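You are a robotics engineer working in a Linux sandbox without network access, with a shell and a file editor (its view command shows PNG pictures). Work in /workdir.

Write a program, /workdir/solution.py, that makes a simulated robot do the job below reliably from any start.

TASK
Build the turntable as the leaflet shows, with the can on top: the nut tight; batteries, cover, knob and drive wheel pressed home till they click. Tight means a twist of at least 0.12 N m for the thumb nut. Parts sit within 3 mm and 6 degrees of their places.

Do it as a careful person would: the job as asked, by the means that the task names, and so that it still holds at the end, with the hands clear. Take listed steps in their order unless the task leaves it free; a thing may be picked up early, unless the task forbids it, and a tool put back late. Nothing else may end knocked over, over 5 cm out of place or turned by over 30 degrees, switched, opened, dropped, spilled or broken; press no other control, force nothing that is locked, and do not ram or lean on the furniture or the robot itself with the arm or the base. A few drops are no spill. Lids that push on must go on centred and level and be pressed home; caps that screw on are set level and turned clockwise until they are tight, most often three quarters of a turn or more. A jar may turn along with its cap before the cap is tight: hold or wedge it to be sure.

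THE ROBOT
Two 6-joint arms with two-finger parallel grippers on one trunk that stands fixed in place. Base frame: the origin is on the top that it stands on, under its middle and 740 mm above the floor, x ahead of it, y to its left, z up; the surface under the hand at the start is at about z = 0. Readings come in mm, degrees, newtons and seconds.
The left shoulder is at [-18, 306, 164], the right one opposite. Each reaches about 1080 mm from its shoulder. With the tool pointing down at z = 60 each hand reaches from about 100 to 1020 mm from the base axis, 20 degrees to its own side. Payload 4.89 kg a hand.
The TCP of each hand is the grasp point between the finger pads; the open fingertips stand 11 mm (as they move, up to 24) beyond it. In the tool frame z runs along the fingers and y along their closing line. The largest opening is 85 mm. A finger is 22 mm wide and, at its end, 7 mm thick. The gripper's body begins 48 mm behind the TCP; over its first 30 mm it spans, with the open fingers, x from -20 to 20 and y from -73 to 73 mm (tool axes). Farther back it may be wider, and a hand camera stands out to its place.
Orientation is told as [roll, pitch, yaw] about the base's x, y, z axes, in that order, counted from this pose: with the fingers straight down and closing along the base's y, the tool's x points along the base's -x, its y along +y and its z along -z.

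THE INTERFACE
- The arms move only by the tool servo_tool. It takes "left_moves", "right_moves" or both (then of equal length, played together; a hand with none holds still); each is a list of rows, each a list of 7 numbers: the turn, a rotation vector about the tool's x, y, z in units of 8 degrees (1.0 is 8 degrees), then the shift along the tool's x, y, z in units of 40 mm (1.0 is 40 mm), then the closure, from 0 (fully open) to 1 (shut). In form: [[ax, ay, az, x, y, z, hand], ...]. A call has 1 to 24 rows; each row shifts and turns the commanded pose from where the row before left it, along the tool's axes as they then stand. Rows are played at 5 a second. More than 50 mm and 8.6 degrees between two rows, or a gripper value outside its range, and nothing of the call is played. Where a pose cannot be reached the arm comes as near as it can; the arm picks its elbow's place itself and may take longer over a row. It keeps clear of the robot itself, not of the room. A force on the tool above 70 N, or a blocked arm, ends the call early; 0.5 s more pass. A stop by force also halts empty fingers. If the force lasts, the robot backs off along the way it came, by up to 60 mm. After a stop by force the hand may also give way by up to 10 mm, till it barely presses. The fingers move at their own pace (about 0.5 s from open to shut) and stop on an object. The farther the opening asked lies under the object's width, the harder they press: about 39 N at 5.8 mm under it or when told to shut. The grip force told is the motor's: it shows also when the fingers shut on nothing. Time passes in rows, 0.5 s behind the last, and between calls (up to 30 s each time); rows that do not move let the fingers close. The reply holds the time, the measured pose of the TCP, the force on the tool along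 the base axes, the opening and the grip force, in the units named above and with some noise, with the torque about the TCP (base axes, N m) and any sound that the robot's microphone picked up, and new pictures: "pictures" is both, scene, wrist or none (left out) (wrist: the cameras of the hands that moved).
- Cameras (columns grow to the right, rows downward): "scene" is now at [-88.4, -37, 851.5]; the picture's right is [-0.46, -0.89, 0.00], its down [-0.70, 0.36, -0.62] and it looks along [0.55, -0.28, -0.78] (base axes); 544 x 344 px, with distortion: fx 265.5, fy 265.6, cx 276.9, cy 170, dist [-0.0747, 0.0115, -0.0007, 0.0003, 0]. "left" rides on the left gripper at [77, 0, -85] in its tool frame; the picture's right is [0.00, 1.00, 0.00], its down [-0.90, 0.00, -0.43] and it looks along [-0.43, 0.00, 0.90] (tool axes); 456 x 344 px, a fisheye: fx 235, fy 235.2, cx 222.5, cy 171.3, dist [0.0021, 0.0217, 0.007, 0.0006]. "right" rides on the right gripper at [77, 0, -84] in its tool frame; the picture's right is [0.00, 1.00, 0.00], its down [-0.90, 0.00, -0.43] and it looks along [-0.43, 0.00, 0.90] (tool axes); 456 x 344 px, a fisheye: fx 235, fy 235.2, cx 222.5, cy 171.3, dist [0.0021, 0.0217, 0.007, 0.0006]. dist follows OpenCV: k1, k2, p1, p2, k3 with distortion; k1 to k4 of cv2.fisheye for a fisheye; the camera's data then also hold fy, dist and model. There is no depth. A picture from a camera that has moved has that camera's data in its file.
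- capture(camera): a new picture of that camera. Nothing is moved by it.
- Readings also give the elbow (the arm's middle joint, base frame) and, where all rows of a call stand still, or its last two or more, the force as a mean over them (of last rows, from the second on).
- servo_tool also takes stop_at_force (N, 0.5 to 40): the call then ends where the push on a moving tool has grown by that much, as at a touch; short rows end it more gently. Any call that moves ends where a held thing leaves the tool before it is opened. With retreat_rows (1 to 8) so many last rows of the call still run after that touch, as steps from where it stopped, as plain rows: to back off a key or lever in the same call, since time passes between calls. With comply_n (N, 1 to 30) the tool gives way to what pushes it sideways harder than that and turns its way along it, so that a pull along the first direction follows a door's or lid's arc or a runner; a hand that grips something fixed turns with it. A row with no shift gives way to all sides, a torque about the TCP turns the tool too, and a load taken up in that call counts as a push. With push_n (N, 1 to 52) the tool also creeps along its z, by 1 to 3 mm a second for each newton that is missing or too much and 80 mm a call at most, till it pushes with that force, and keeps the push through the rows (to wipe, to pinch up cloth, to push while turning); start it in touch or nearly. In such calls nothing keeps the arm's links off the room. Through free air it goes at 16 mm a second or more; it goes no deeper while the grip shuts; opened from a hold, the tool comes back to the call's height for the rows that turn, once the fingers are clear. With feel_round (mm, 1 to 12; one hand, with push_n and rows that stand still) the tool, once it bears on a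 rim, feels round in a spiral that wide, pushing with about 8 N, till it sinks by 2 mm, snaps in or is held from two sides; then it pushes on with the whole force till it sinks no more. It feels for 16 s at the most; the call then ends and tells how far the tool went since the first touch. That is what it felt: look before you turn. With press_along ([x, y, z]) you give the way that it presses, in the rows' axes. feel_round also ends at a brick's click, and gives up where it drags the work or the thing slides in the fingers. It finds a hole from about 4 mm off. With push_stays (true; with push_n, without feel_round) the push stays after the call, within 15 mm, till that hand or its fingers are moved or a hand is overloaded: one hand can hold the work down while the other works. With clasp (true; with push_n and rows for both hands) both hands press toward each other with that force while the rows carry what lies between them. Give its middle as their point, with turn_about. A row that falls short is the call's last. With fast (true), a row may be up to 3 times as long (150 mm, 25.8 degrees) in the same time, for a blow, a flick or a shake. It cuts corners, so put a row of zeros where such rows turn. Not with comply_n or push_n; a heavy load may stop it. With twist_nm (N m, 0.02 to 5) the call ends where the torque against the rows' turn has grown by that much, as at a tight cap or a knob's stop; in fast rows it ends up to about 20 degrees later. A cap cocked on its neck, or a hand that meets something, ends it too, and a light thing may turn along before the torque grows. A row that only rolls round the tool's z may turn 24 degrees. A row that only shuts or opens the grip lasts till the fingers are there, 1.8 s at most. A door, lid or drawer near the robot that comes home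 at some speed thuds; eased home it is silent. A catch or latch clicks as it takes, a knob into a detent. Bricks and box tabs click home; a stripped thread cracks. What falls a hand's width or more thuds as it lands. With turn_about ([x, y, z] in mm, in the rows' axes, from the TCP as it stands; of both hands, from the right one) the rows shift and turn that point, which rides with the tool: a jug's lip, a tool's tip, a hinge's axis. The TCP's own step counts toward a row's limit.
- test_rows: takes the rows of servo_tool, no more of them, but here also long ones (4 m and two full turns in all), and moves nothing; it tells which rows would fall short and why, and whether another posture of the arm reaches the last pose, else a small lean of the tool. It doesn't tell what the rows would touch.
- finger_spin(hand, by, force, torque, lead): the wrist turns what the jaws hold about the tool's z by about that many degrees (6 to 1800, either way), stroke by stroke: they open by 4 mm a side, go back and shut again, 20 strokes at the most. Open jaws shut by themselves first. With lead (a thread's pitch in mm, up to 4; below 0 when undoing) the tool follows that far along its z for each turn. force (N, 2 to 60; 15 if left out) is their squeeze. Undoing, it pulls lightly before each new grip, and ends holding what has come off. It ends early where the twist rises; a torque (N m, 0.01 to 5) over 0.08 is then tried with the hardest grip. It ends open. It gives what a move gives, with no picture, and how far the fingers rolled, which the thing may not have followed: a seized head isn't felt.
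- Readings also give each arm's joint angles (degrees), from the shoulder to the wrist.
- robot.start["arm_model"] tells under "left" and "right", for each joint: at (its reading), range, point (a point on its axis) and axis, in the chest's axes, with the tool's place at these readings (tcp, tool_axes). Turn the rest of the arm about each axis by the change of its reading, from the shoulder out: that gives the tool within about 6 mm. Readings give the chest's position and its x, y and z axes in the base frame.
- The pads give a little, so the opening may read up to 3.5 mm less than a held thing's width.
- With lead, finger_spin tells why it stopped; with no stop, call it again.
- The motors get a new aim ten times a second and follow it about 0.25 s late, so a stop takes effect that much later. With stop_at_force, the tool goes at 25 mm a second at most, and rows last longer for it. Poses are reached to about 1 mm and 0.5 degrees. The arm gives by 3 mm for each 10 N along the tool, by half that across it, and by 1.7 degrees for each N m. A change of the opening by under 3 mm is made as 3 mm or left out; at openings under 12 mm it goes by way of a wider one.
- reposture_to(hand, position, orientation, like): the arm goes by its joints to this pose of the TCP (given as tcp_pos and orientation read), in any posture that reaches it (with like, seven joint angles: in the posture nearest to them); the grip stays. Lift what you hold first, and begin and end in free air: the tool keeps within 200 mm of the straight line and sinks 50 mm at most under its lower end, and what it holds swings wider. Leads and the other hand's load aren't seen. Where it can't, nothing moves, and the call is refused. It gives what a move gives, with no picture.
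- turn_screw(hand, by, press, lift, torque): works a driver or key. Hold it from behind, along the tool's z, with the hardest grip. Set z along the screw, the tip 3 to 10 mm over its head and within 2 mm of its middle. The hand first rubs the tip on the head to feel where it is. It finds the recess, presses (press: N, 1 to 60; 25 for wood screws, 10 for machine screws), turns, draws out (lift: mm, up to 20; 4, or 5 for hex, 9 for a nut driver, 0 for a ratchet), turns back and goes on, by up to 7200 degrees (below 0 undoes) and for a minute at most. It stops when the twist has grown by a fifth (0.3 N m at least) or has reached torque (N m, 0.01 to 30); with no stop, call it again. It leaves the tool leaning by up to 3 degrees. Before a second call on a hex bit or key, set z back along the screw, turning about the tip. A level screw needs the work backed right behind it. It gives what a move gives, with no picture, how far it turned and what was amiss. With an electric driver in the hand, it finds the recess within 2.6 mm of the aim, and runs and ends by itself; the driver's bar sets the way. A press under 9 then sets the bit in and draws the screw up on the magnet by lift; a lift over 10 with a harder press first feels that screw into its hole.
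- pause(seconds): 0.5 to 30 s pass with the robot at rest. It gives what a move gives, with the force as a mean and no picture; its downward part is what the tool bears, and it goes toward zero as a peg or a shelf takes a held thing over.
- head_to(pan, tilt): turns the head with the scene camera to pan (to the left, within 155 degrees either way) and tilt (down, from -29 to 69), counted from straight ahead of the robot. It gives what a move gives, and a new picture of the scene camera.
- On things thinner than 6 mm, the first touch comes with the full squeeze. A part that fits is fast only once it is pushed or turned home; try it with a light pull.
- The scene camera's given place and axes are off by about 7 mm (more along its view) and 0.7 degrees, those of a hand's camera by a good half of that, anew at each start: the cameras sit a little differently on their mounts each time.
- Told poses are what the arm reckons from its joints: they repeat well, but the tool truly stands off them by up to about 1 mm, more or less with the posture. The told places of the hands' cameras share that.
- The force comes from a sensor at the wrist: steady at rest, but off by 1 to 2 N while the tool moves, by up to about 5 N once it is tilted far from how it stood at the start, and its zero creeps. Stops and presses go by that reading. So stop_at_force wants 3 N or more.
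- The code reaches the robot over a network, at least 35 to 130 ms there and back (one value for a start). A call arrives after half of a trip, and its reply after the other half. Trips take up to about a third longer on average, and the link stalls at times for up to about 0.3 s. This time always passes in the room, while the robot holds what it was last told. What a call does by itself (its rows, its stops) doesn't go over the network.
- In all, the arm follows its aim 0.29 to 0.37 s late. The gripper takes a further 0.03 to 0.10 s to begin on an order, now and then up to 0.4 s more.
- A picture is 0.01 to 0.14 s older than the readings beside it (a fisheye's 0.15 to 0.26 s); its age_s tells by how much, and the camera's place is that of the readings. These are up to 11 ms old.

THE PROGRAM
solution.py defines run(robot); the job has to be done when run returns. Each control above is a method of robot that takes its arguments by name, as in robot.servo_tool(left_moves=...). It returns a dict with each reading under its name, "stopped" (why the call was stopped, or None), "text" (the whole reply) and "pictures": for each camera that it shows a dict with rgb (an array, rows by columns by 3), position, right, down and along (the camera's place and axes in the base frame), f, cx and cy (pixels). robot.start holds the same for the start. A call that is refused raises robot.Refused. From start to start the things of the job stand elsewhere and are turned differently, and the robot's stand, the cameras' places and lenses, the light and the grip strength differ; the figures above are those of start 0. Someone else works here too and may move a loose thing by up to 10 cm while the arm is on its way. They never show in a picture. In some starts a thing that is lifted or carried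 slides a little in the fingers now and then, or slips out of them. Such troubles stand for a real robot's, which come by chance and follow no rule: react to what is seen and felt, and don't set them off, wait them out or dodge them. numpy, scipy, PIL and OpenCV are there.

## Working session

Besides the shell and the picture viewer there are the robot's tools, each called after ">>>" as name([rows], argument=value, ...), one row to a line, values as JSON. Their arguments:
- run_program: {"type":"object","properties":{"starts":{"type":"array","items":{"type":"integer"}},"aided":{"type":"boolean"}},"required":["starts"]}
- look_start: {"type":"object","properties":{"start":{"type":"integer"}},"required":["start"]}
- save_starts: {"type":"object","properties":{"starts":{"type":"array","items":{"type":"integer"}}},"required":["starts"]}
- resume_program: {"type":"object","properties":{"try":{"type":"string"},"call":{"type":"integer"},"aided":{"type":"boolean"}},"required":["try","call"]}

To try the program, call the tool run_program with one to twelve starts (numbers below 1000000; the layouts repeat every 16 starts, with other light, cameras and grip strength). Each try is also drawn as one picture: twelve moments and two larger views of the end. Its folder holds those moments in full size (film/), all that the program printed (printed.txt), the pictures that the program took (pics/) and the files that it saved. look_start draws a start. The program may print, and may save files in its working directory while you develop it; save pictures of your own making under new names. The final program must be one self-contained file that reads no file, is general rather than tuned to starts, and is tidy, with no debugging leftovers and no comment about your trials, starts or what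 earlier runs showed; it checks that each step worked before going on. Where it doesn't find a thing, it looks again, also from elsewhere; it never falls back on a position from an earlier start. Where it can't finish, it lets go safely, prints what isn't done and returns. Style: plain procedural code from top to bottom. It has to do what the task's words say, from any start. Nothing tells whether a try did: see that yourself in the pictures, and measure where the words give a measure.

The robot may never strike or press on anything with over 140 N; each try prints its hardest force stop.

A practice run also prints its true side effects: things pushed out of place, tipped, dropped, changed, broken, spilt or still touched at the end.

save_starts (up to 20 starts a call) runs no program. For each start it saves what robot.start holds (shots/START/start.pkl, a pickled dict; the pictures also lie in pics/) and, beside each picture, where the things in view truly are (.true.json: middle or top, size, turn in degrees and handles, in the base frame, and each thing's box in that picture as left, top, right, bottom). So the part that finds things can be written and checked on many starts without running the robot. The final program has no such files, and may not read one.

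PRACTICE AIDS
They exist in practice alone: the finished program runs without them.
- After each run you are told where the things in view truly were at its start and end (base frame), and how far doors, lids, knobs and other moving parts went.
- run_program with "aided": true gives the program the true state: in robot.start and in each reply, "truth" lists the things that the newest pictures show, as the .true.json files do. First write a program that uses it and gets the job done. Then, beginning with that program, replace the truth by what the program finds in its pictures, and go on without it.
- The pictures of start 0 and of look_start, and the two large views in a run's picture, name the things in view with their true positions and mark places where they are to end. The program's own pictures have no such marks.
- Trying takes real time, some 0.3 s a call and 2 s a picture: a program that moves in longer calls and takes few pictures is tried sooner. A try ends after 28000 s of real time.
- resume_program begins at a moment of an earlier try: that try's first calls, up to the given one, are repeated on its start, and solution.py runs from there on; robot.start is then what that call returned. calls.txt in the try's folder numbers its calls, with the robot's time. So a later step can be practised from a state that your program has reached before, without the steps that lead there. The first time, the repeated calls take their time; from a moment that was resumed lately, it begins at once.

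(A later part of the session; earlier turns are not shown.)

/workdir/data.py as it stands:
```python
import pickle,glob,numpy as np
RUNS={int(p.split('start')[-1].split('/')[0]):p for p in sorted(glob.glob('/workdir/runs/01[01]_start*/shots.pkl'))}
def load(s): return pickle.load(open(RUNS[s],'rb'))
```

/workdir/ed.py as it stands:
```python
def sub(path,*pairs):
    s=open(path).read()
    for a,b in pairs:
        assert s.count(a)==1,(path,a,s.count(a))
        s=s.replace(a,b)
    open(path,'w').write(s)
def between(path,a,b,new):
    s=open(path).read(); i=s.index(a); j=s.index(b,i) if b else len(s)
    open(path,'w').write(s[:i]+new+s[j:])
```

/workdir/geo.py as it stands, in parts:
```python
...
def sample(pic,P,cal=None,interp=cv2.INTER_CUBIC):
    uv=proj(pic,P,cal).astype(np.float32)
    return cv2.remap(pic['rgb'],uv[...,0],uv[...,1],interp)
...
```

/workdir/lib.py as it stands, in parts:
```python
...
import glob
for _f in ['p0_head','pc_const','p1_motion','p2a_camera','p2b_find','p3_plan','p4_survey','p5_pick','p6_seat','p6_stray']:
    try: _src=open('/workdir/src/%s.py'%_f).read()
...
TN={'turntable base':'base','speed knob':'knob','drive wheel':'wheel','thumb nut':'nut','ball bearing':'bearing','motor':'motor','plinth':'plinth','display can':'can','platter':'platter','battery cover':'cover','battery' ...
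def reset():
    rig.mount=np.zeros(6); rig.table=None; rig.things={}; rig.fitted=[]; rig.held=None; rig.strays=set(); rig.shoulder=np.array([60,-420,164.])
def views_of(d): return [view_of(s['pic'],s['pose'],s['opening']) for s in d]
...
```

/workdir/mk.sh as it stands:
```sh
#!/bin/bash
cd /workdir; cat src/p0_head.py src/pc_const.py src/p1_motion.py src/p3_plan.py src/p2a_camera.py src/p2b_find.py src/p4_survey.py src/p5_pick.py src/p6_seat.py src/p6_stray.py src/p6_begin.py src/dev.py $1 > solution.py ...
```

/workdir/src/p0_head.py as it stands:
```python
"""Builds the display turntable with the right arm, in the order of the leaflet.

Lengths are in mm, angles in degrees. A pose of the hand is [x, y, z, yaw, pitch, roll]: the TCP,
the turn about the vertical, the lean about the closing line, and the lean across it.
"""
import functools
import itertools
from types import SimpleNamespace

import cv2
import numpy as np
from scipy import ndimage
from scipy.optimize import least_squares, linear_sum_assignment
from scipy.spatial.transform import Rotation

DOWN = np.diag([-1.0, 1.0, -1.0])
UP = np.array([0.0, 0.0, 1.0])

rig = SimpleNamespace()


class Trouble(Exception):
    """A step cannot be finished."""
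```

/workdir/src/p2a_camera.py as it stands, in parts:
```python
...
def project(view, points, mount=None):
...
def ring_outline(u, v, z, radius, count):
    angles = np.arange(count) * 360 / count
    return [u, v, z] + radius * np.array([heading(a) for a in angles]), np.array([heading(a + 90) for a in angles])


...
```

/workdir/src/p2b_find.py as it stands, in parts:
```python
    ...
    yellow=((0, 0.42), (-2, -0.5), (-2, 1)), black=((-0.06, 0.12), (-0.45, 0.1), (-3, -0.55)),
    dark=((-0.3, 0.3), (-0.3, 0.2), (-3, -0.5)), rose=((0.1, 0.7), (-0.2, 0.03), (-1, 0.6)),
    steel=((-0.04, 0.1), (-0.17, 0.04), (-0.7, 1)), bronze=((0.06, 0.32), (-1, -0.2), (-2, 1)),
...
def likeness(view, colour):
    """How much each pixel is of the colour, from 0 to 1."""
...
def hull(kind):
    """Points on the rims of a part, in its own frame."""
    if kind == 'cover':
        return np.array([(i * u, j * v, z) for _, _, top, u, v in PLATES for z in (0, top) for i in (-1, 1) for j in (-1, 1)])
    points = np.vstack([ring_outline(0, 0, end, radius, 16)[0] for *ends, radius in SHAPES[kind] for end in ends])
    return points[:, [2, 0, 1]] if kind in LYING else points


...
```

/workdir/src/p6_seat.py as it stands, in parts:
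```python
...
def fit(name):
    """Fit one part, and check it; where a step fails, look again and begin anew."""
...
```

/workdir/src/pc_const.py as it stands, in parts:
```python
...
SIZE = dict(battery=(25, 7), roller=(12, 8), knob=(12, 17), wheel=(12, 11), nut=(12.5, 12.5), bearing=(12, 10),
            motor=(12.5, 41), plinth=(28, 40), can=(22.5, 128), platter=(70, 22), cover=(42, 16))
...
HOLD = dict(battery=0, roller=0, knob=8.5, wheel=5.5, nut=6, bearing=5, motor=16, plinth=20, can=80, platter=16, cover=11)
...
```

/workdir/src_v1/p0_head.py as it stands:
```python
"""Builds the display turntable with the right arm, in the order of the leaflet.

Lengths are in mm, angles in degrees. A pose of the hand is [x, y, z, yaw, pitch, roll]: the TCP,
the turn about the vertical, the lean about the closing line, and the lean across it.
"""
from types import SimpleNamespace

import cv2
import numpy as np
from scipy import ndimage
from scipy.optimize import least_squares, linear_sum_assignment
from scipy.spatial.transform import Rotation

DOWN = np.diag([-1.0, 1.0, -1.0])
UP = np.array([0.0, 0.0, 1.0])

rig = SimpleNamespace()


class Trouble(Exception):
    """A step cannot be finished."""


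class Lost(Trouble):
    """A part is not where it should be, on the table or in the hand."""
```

```bash
cd /workdir; ls; ls -la runs/*/shots.pkl | awk '{print $5,$9}'; nproc; tail -5 src/p6_stray.py; grep -n "again" src/p6_stray.py
```

```text
__pycache__
cal.pkl
cal0.npy
data.py
ed.py
exp
fitgeo.py
geo.py
kin.py
lib.py
mk.sh
mont.py
o1.txt
o2.txt
pics
reachfit.py
reachfit2.py
runs
sh2.py
shots
show.py
solution.py
src
src_v1
start0
t1.py
t10.py
t11.py
t12.py
t13.py
t14.py
t15.py
t16.py
t17.py
t2.py
t3.py
t4.py
t5.py
t6.py
t7.py
t8.py
t9.py
v
7100786 runs/003_start0/shots.pkl
10414655 runs/004_start0/shots.pkl
9422852 runs/005_start0/shots.pkl
23196816 runs/007_start0/shots.pkl
2840087 runs/008_start0/shots.pkl
17043477 runs/010_start14/shots.pkl
17043373 runs/010_start6/shots.pkl
17043373 runs/011_start1/shots.pkl
17043373 runs/011_start2/shots.pkl
17043391 runs/011_start3/shots.pkl
17043593 runs/011_start4/shots.pkl
17043373 runs/011_start5/shots.pkl
17043423 runs/011_start7/shots.pkl
17043388 runs/011_start8/shots.pkl
17043373 runs/011_start9/shots.pkl
4713979 runs/012_start3/shots.pkl
28333170 runs/014_start3/shots.pkl
8964479 runs/015_start3/shots.pkl
16523578 runs/016_start3/shots.pkl
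6602669 runs/017_start3/shots.pkl
33532105 runs/019_start0/shots.pkl
35893925 runs/019_start14/shots.pkl
38256291 runs/021_start11/shots.pkl
39198215 runs/021_start12/shots.pkl
38717465 runs/021_start13/shots.pkl
18500151 runs/022_start0/shots.pkl
20398686 runs/022_start13/shots.pkl
2
        search(name)
    poses = plan_grip(name)
    if not poses:
        raise Trouble(f'no way was found to reach the {name} and its seat')
    return poses
32:    """Cost and pose for setting the held part down, with room for the hand to come again from the other side."""
37:        cost, *again = (awkwardness(other, held.width + 8, [held.name]) for other in [pose] + others)
40:        options.append((cost + min(*again, 40), pose))
```

```bash
cd /workdir; cat > src/p2c_pose.py <<'E'


# ---------------------------------------------------------------- telling how a fallen part lies

# The parts as solids along their axis: colour, from, to, and the radius, or half the length and width of a box.
SOLIDS = dict(
    battery=[('blue', -24, 24, 7)],
    roller=[('not yellow', -12, -5.5, 2), ('yellow', -5.5, 5.5, 7.7), ('not yellow', 5.5, 12, 2)],
    knob=[('hole', -0.1, 0, 3.5), ('red', 0, 16.5, 12)],
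    wheel=[('dark', 0, 10.5, 12), ('yellow', 10.5, 11, 7.4)],
    nut=[('hole', -0.1, 0, 3.5), ('yellow', 0, 12, 12.3)],
    bearing=[('not rose', -0.2, -0.1, 6), ('rose', -0.1, 0, 10), ('not rose', 0, 10, 12), ('rose', 10, 10.1, 10),
             ('not rose', 10.1, 10.2, 6)],
    motor=[('dark', 0, 3, 12.3), ('steel', 3, 28, 12.3), ('bronze', 28, 32, 4.3), ('steel', 32, 41, 1.8)],
    plinth=[('hole', -0.1, 0, 19), ('purple', 0, 39.5, 28), ('purple', 39.5, 39.6, 23)],
    can=[('brown', 0, 104, 22.5), ('cream', 104, 127, 18.5)],
    platter=[('white', 0, 8.5, 70), ('white', 8.5, 21.5, 18)],
    cover=[('white', 0, 5.5, 31, 35), ('white', 5.5, 15, 16, 6)])


@functools.cache
def corners(low, high, *size):
    """Points on the two rims of a solid."""
    if len(size) == 2:
        return np.array([(i * size[0], j * size[1], z) for z in (low, high) for i in (-1, 1) for j in (-1, 1)])
    return np.vstack([ring_outline(0, 0, z, size[0], 16)[0] for z in (low, high)])
E
sed -i "s/'p2b_find',/'p2b_find','p2c_pose',/" lib.py; sed -i "s#src/p2b_find.py#src/p2b_find.py src/p2c_pose.py#" mk.sh
cat > t18.py <<'E'
from lib import *
inv={v:k for k,v in TN.items()}
AX={('022_start0','knob 90'):[-.985,-.17,0],('022_start0','motor 90'):[.64,.77,0],('022_start0','can 90'):[.17,.98,0],('022_start13','nut 90'):[-.34,-.94,0],('022_start13','wheel 90'):[-.77,-.64,0],('022_start13','plinth 90'):[-.94,.34,0]}
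def cases():
  for run in ['022_start0','022_start13']:
    reset()
    d=pickle.load(open('runs/%s/shots.pkl'%run,'rb'))
    V=views_of(d)
    for i in range(11,len(d),4):
        s=d[i]; rig.mount=s['mount']; name,t=s['tag'].split()
        c=np.array([x for x in d[i+3]['truth'] if x['name']==inv[name]][0]['centre'],float)
        a=np.array(AX.get((run,s['tag']),[0,0,1 if t=='0' else -1]),float); a/=np.linalg.norm(a)
        rig.things=dict(s['things']); rig.fitted=[]
        yield s['tag'],name,V[i:i+4],c,a
if __name__=='__main__':
  for tag,name,views,c,a in cases():
    f=Rotation.align_vectors([a],[UP])[0].as_matrix(); o=c-a*SIZE[name][1]/2
    print(tag)
    out={}
    for v in views:
        lab=np.zeros(v.clear.shape,np.uint8); e=(v.place-o)@a
        for k,s in sorted(enumerate(SOLIDS[name],1),key=lambda ks:-max(ks[1][1]-e,e-ks[1][2])):
            h=cv2.convexHull((16*project(v,o+corners(*s[1:])@f.T)).astype(np.int32))
            cv2.fillConvexPoly(lab,h,k,shift=4); cv2.polylines(lab,[h],True,9,1,shift=4)
        halo=(cv2.dilate(lab,np.ones((9,9)))>0)&~(cv2.dilate(lab,np.ones((3,3)))>0)
        for k,s in enumerate(SOLIDS[name],1):
            if (lab==k).sum()>1: out.setdefault((k,s[0]),[]).append('%s %.1f'%(np.median(v.tones[lab==k],0),likeness(v,s[0])[lab==k].mean() if s[0]!='hole' else 0))
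        out.setdefault((0,'halo'),[]).append('%s'%np.r_[np.median(v.tones[halo],0)[:2],np.percentile(v.tones[halo][:,2],10)])
    for k in sorted(out): print('   ',k[1],*out[k])
E
python t18.py
```

```text
knob 0
    halo [-0.14 -0.14 -0.86] [-0.14 -0.18 -0.65] [-0.15 -0.18 -0.53] [-0.15 -0.18 -0.68]
    red [ 0.82 -0.05 -0.59] 0.7 [ 0.87 -0.12 -0.64] 0.9 [ 1.12 -0.15 -0.7 ] 0.9 [ 1.13 -0.15 -0.92] 0.9
knob 90
    halo [-0.14 -0.14 -1.04] [-0.13 -0.17 -0.76] [-0.16 -0.17 -0.51] [-0.15 -0.18 -0.69]
    hole [ 0.83 -0.14 -1.89] 0.0 [ 0.64 -0.25 -1.58] 0.0
    red [ 0.87 -0.11 -0.78] 0.9 [ 0.95 -0.08 -0.64] 0.8 [ 1.09 -0.14 -0.78] 0.9 [ 1.12 -0.16 -0.85] 1.0
knob 180
    halo [-0.13 -0.14 -0.94] [-0.13 -0.17 -0.73] [-0.16 -0.17 -0.44] [-0.15 -0.18 -0.6 ]
    hole [ 1.11 -0.01 -1.92] 0.0 [ 0.95 -0.03 -1.98] 0.0 [ 1.35  0.04 -1.69] 0.0 [ 1.1  -0.01 -1.95] 0.0
    red [ 0.94 -0.04 -0.55] 0.9 [ 0.91 -0.08 -0.49] 0.9 [ 1.06 -0.15 -0.7 ] 0.9 [ 1.16 -0.16 -0.83] 0.9
motor 0
    halo [-0.17 -0.15 -0.97] [-0.15 -0.13 -0.95] [-0.19 -0.18 -0.74] [-0.18 -0.19 -0.96]
    dark [-0.18 -0.25 -1.41] 1.0 [-0.21 -0.24 -1.25] 1.0 [-0.21 -0.17 -0.8 ] 1.0 [-0.21 -0.19 -1.13] 1.0
    steel [-0.16 -0.18 -0.65] 0.3 [-0.01 -0.03  0.3 ] 0.6 [-0.04 -0.12 -0.51] 0.5 [-0.17 -0.15 -0.72] 0.3
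    bronze [ 0.18 -0.55 -0.7 ] 0.9 [ 0.28 -0.72 -0.09] 0.9 [ 0.21 -0.7  -0.85] 1.0 [ 0.21 -0.64 -1.24] 1.0
    steel [ 0.02 -0.11 -0.43] 0.5 [ 0.07 -0.19 -0.25] 0.5 [ 0.04 -0.07 -0.3 ] 0.7 [-0.06 -0.19 -0.68] 0.3
motor 90
    halo [-0.16 -0.14 -1.1 ] [-0.16 -0.18 -0.81] [-0.16 -0.19 -0.68] [-0.17 -0.19 -0.94]
    dark [-0.11 -0.08 -0.64] 0.8 [-0.09 -0.03 -0.3 ] 0.5 [-0.16 -0.1  -0.91] 1.0 [-0.17 -0.1  -1.1 ] 1.0
    steel [-0.03 -0.13 -0.23] 0.7 [-0.05 -0.07 -0.03] 0.5 [-0.02 -0.11 -0.4 ] 0.7 [-0.01 -0.1  -0.29] 0.9
    bronze [ 0.18 -0.88 -1.17] 0.6 [ 0.17 -0.81 -1.06] 0.7
    steel [-0.01 -0.12 -0.23] 0.7 [ 0.   -0.06 -0.2 ] 0.8 [-0.03 -0.1  -0.17] 0.5 [-0.02 -0.07 -0.29] 1.0
can 0
    halo [-0.14 -0.16 -0.65] [-0.17 -0.22 -0.75] [-0.18 -0.22 -0.43] [-0.13 -0.19 -0.72]
    brown [ 0.16 -0.41 -0.71] 0.8 [ 0.17 -0.36 -0.62] 0.9 [ 0.19 -0.31 -0.17] 1.0 [ 0.22 -0.41 -0.44] 0.9
    cream [ 0.05 -0.14  0.35] 0.6 [ 0.05 -0.14  0.32] 0.8 [ 0.04 -0.14  0.36] 0.8 [ 0.02 -0.13  0.19] 0.7
can 90
    halo [-0.11 -0.15 -1.62] [-0.13 -0.2  -1.31] [-0.14 -0.19 -0.7 ] [-0.13 -0.18 -0.51]
    brown [ 0.32 -0.43 -0.44] 0.9 [ 0.33 -0.37 -0.25] 1.0 [ 0.28 -0.31 -0.07] 0.9 [ 0.32 -0.36 -0.13] 1.0
    cream [ 0.05 -0.19  0.17] 0.6 [ 0.05 -0.16  0.2 ] 0.6 [ 0.03 -0.09  0.53] 0.8 [ 0.02 -0.09  0.48] 0.6
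nut 0
    halo [-0.16 -0.16 -0.93] [-0.18 -0.19 -0.45] [-0.16 -0.2  -0.37] [-0.15 -0.17 -0.49]
    yellow [ 0.22 -0.92 -0.34] 1.0 [ 0.26 -1.1  -0.58] 1.0 [ 0.25 -1.15 -0.45] 0.9 [ 0.24 -1.   -0.42] 0.9
nut 90
    halo [-0.17 -0.12 -0.84] [-0.19 -0.2  -0.59] [-0.17 -0.21 -0.54] [-0.16 -0.17 -0.6 ]
    hole [ 0.1  -0.89 -1.68] 0.0
    yellow [ 0.21 -1.07 -0.72] 0.9 [ 0.09 -1.09 -0.6 ] 0.9 [ 0.2  -1.02 -0.49] 0.8 [ 0.05 -1.19 -1.09] 0.9
nut 180
    halo [-0.15 -0.15 -0.84] [-0.17 -0.2  -0.43] [-0.16 -0.2  -0.43] [-0.15 -0.17 -0.54]
    hole [ 0.45 -0.66 -1.79] 0.0 [ 0.47 -0.67 -1.77] 0.0 [ 0.54 -0.92 -1.52] 0.0 [ 0.36 -0.84 -1.55] 0.0
    yellow [ 0.22 -0.86 -0.26] 0.9 [ 0.24 -1.07 -0.61] 0.9 [ 0.25 -1.19 -0.42] 1.0 [ 0.24 -1.   -0.05] 0.9
wheel 0
    halo [-0.18 -0.14 -0.75] [-0.17 -0.19 -0.4 ] [-0.16 -0.18 -0.37] [-0.17 -0.17 -0.6 ]
    dark [-0.05 -0.07 -1.33] 1.0 [-0.05 -0.08 -1.07] 1.0 [-0.08 -0.03 -1.05] 1.0 [-0.07 -0.06 -1.09] 0.9
    yellow [ 0.21 -0.82 -0.51] 0.9 [ 0.26 -1.01 -0.63] 1.0 [ 0.25 -1.12 -0.51] 1.0 [ 0.25 -0.93 -0.21] 1.0
wheel 90
    halo [-0.19 -0.13 -0.93] [-0.18 -0.19 -0.45] [-0.17 -0.17 -0.43] [-0.17 -0.17 -0.58]
    dark [-0.06 -0.13 -1.6 ] 1.0 [-0.08 -0.07 -1.22] 1.0 [-0.08  0.01 -1.21] 1.0 [-0.09 -0.03 -1.23] 1.0
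    yellow [ 0.01 -0.84 -1.06] 0.9 [ 0.01 -0.95 -1.24] 0.8
wheel 180
    halo [-0.18 -0.13 -0.77] [-0.17 -0.19 -0.41] [-0.16 -0.18 -0.4 ] [-0.16 -0.17 -0.57]
    dark [-0.08  0.02 -1.12] 1.0 [-0.05 -0.01 -1.07] 1.0 [-0.04  0.   -0.98] 1.0 [-0.04 -0.   -1.1 ] 1.0
plinth 0
    halo [-0.15 -0.15 -1.13] [-0.16 -0.2  -0.55] [-0.16 -0.2  -0.71] [-0.14 -0.18 -0.7 ]
    purple [ 0.27  0.06 -1.05] 0.7 [ 0.28  0.17 -0.88] 0.8 [ 0.39  0.25 -0.77] 0.9 [ 0.24  0.1  -0.92] 0.7
    purple [ 0.26  0.13 -0.6 ] 1.0 [ 0.54  0.29 -0.94] 0.9 [ 0.51  0.25 -0.76] 0.9 [ 0.23  0.1  -0.48] 1.0
plinth 90
    halo [-0.16 -0.19 -0.89] [-0.18 -0.22 -1.  ] [-0.18 -0.22 -0.74] [-0.17 -0.2  -1.01]
    hole [ 0.33  0.12 -2.11] 0.0 [ 0.3   0.07 -2.04] 0.0
    purple [ 0.37  0.18 -0.65] 0.8 [ 0.48  0.23 -0.73] 0.9 [ 0.45  0.22 -0.76] 0.9 [ 0.4   0.23 -0.81] 0.8
    purple [ 0.44  0.33 -1.26] 0.8 [ 0.52  0.48 -1.1 ] 0.2
```

```bash
cd /workdir; python - <<'E'
from ed import *
sub('src/p0_head.py',("import least_squares, linear_sum_assignment","import differential_evolution, least_squares, minimize"))
sub('src/p2b_find.py',("    dark=((-0.3, 0.3), (-0.3, 0.2), (-3, -0.5)), rose=","    dark=((-0.11, 0.12), (-0.2, 0.1), (-3, -0.9)), hole=((-2, 2), (-2, 2), (-3, -1.6)), rose="))
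s=open('src/p2c_pose.py').read()
s+='''

def window(kind, view, point):
    """A cut-out of a view round a point: what each pixel gains as background, as each of the solids, or as an edge."""
    size = np.linalg.norm(np.ptp(hull(kind), axis=0)) / 2
    scale = 48 * np.linalg.norm(point - view.place) / view.focal[0] / (1.4 * size + 25)
    corner = project(view, point) - 48 / scale
    pixels = corner + np.indices((96, 96)).T / scale
    tones = cv2.GaussianBlur(sample(view.tones, pixels), (0, 0), 0.7)
    slope = max(scale, 1) * np.linalg.norm(np.gradient(tones, axis=(0, 1)), axis=(0, 3))
    gains = [(sample(likeness(view, solid[0]), pixels) - 0.5) * dict(hole=4, **{'not yellow': 0.3, 'not rose': 0.3}).get(solid[0], 1) for solid in SOLIDS[kind]]
    gains = np.array([0 * slope, *gains, 5 * (slope / (slope + 0.1) - 0.3)])
    clear = ndimage.minimum_filter(sample(view.clear, pixels), 3) > 0.9
    return SimpleNamespace(view=view, corner=corner, scale=scale, gains=(gains * clear).reshape(len(gains), -1))


def agreement(kind, windows, origin, frame):
    """Paint the part into the cut-outs; returns the gain of that, and the area covered."""
    gain = area = 0
    rims = [corners(*solid[1:]) for solid in SOLIDS[kind]]
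    points = origin + np.array(rims) @ frame.T
    for cut in windows:
        pixels = (16 * cut.scale * (project(cut.view, points) - cut.corner)).astype(np.int32)
        eye = (cut.view.place - origin) @ frame[:, 2]
        labels = np.zeros((96, 96), np.uint8)
        for index in np.argsort([min(eye - solid[1], solid[2] - eye) for solid in SOLIDS[kind]]):
            rim = cv2.convexHull(pixels[index])
            cv2.fillConvexPoly(labels, rim, int(index) + 1, shift=4)
            cv2.polylines(labels, [rim], True, len(rims) + 1, shift=4)
        covered = np.flatnonzero(labels)
        gain, area = gain + cut.gains[labels.flat[covered], covered].sum(), area + len(covered)
        cut.labels = labels
    return gain, area


def attitude(kind, views, point):
    """How a part lies near a point: how well that agrees with the views, its origin, and its axes, z along its own."""
    windows = [window(kind, view, point) for view in views]
    middle = HOLD[kind]

    def placed(figures):
        frame = Rotation.from_euler('ZYZ', figures[3:], degrees=True).as_matrix()
        return figures[:3] - middle * frame[:, 2], frame

    def cost(figures):
        return -agreement(kind, windows, *placed(figures))[0]

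    span = 12 + 0.4 * max(SIZE[kind])
    bounds = [(value - span, value + span) for value in point] + [(-200, 200), (-100, 200), (-100, 100)]
    rough = differential_evolution(cost, bounds, maxiter=40, popsize=10, seed=0, polish=False).x
    fits = []
    for turn in ((0, 0, 0), (0, 180, 0), (90, 0, 0), (90, 180, 0), (0, 90, 0), (0, -90, 0)):
        first = rough + np.r_[0, 0, 0, turn]
        simplex = first + np.vstack([np.zeros(6), np.diag([2, 2, 2, 15, 15, 15])])
        fits.append(minimize(cost, first, method='Nelder-Mead', options=dict(initial_simplex=simplex, maxfev=250)))
    best = placed(min(fits, key=lambda fit: fit.fun).x)
    gain, area = agreement(kind, windows, *best)
    rig.windows, rig.fits = windows, [round(-fit.fun) for fit in fits]
    return gain / (area + 1), *best
'''
open('src/p2c_pose.py','w').write(s)
E
cat > t19.py <<'E'
from t18 import *
rng=np.random.default_rng(0)
for tag,name,views,c,a in cases():
    t=time.time()
    q,o,f=attitude(name,views,c+rng.uniform(-8,8,3))
    print(tag,round(q,2),o+f[:,2]*SIZE[name][1]/2-c,round(np.degrees(np.arccos(f[:,2]@a))),rig.fits,round(time.time()-t,1))
E
python t19.py
```

```text
knob 0 0.66 [-0.21 -0.17 -0.16] 0 [1534, 1270, 1534, 1246, 1331, 1393] 0.9
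knob 90 0.75 [-0.   -0.32  0.88] 4 [1418, 1312, 1226, 1215, 1195, 1028] 1.3
knob 180 0.81 [ 0.05 -0.34  0.38] 3 [1548, 1770, 1549, 1777, 1375, 1347] 1.0
motor 0 0.29 [ 0.6  -0.38  1.2 ] 0 [702, 676, 697, -278, -19, -84] 1.8
motor 90 0.39 [0.69 0.09 2.06] 2 [937, 639, 453, 816, 610, 442] 1.4
can 0 0.56 [-1.27 -0.34  0.15] 0 [1208, 1446, 1191, 1445, 4, 185] 1.3
can 90 0.63 [-0.48 -0.18  0.98] 1 [2341, 1556, 693, 320, 567, 2113] 1.4
nut 0 0.73 [0.43 0.56 1.69] 0 [1499, 1314, 1500, 1309, 1260, 1275] 0.9
nut 90 0.8 [0.08 0.86 1.48] 2 [1257, 1196, 1256, 1191, 903, 811] 1.1
nut 180 0.83 [-0.77  0.37  1.13] 1 [1687, 1465, 1690, 1470, 1188, 1195] 0.9
wheel 0 0.74 [0.13 0.32 0.74] 2 [1542, 639, 1539, 639, 1525, 1540] 1.0
wheel 90 0.68 [-0.77  0.19  0.63] 4 [1156, 902, 567, 1161, 619, 1114] 1.1
wheel 180 0.64 [-0.18  0.2  -0.07] 1 [1198, 846, 1200, 906, 1188, 919] 1.0
plinth 0 0.65 [-1.05  0.44  0.92] 1 [2697, 2681, 2694, -231, 2118, 2680] 1.1
plinth 90 0.72 [-0.62  0.67  1.48] 2 [2767, 2272, 1849, 1798, 2130, 1745] 1.3
```

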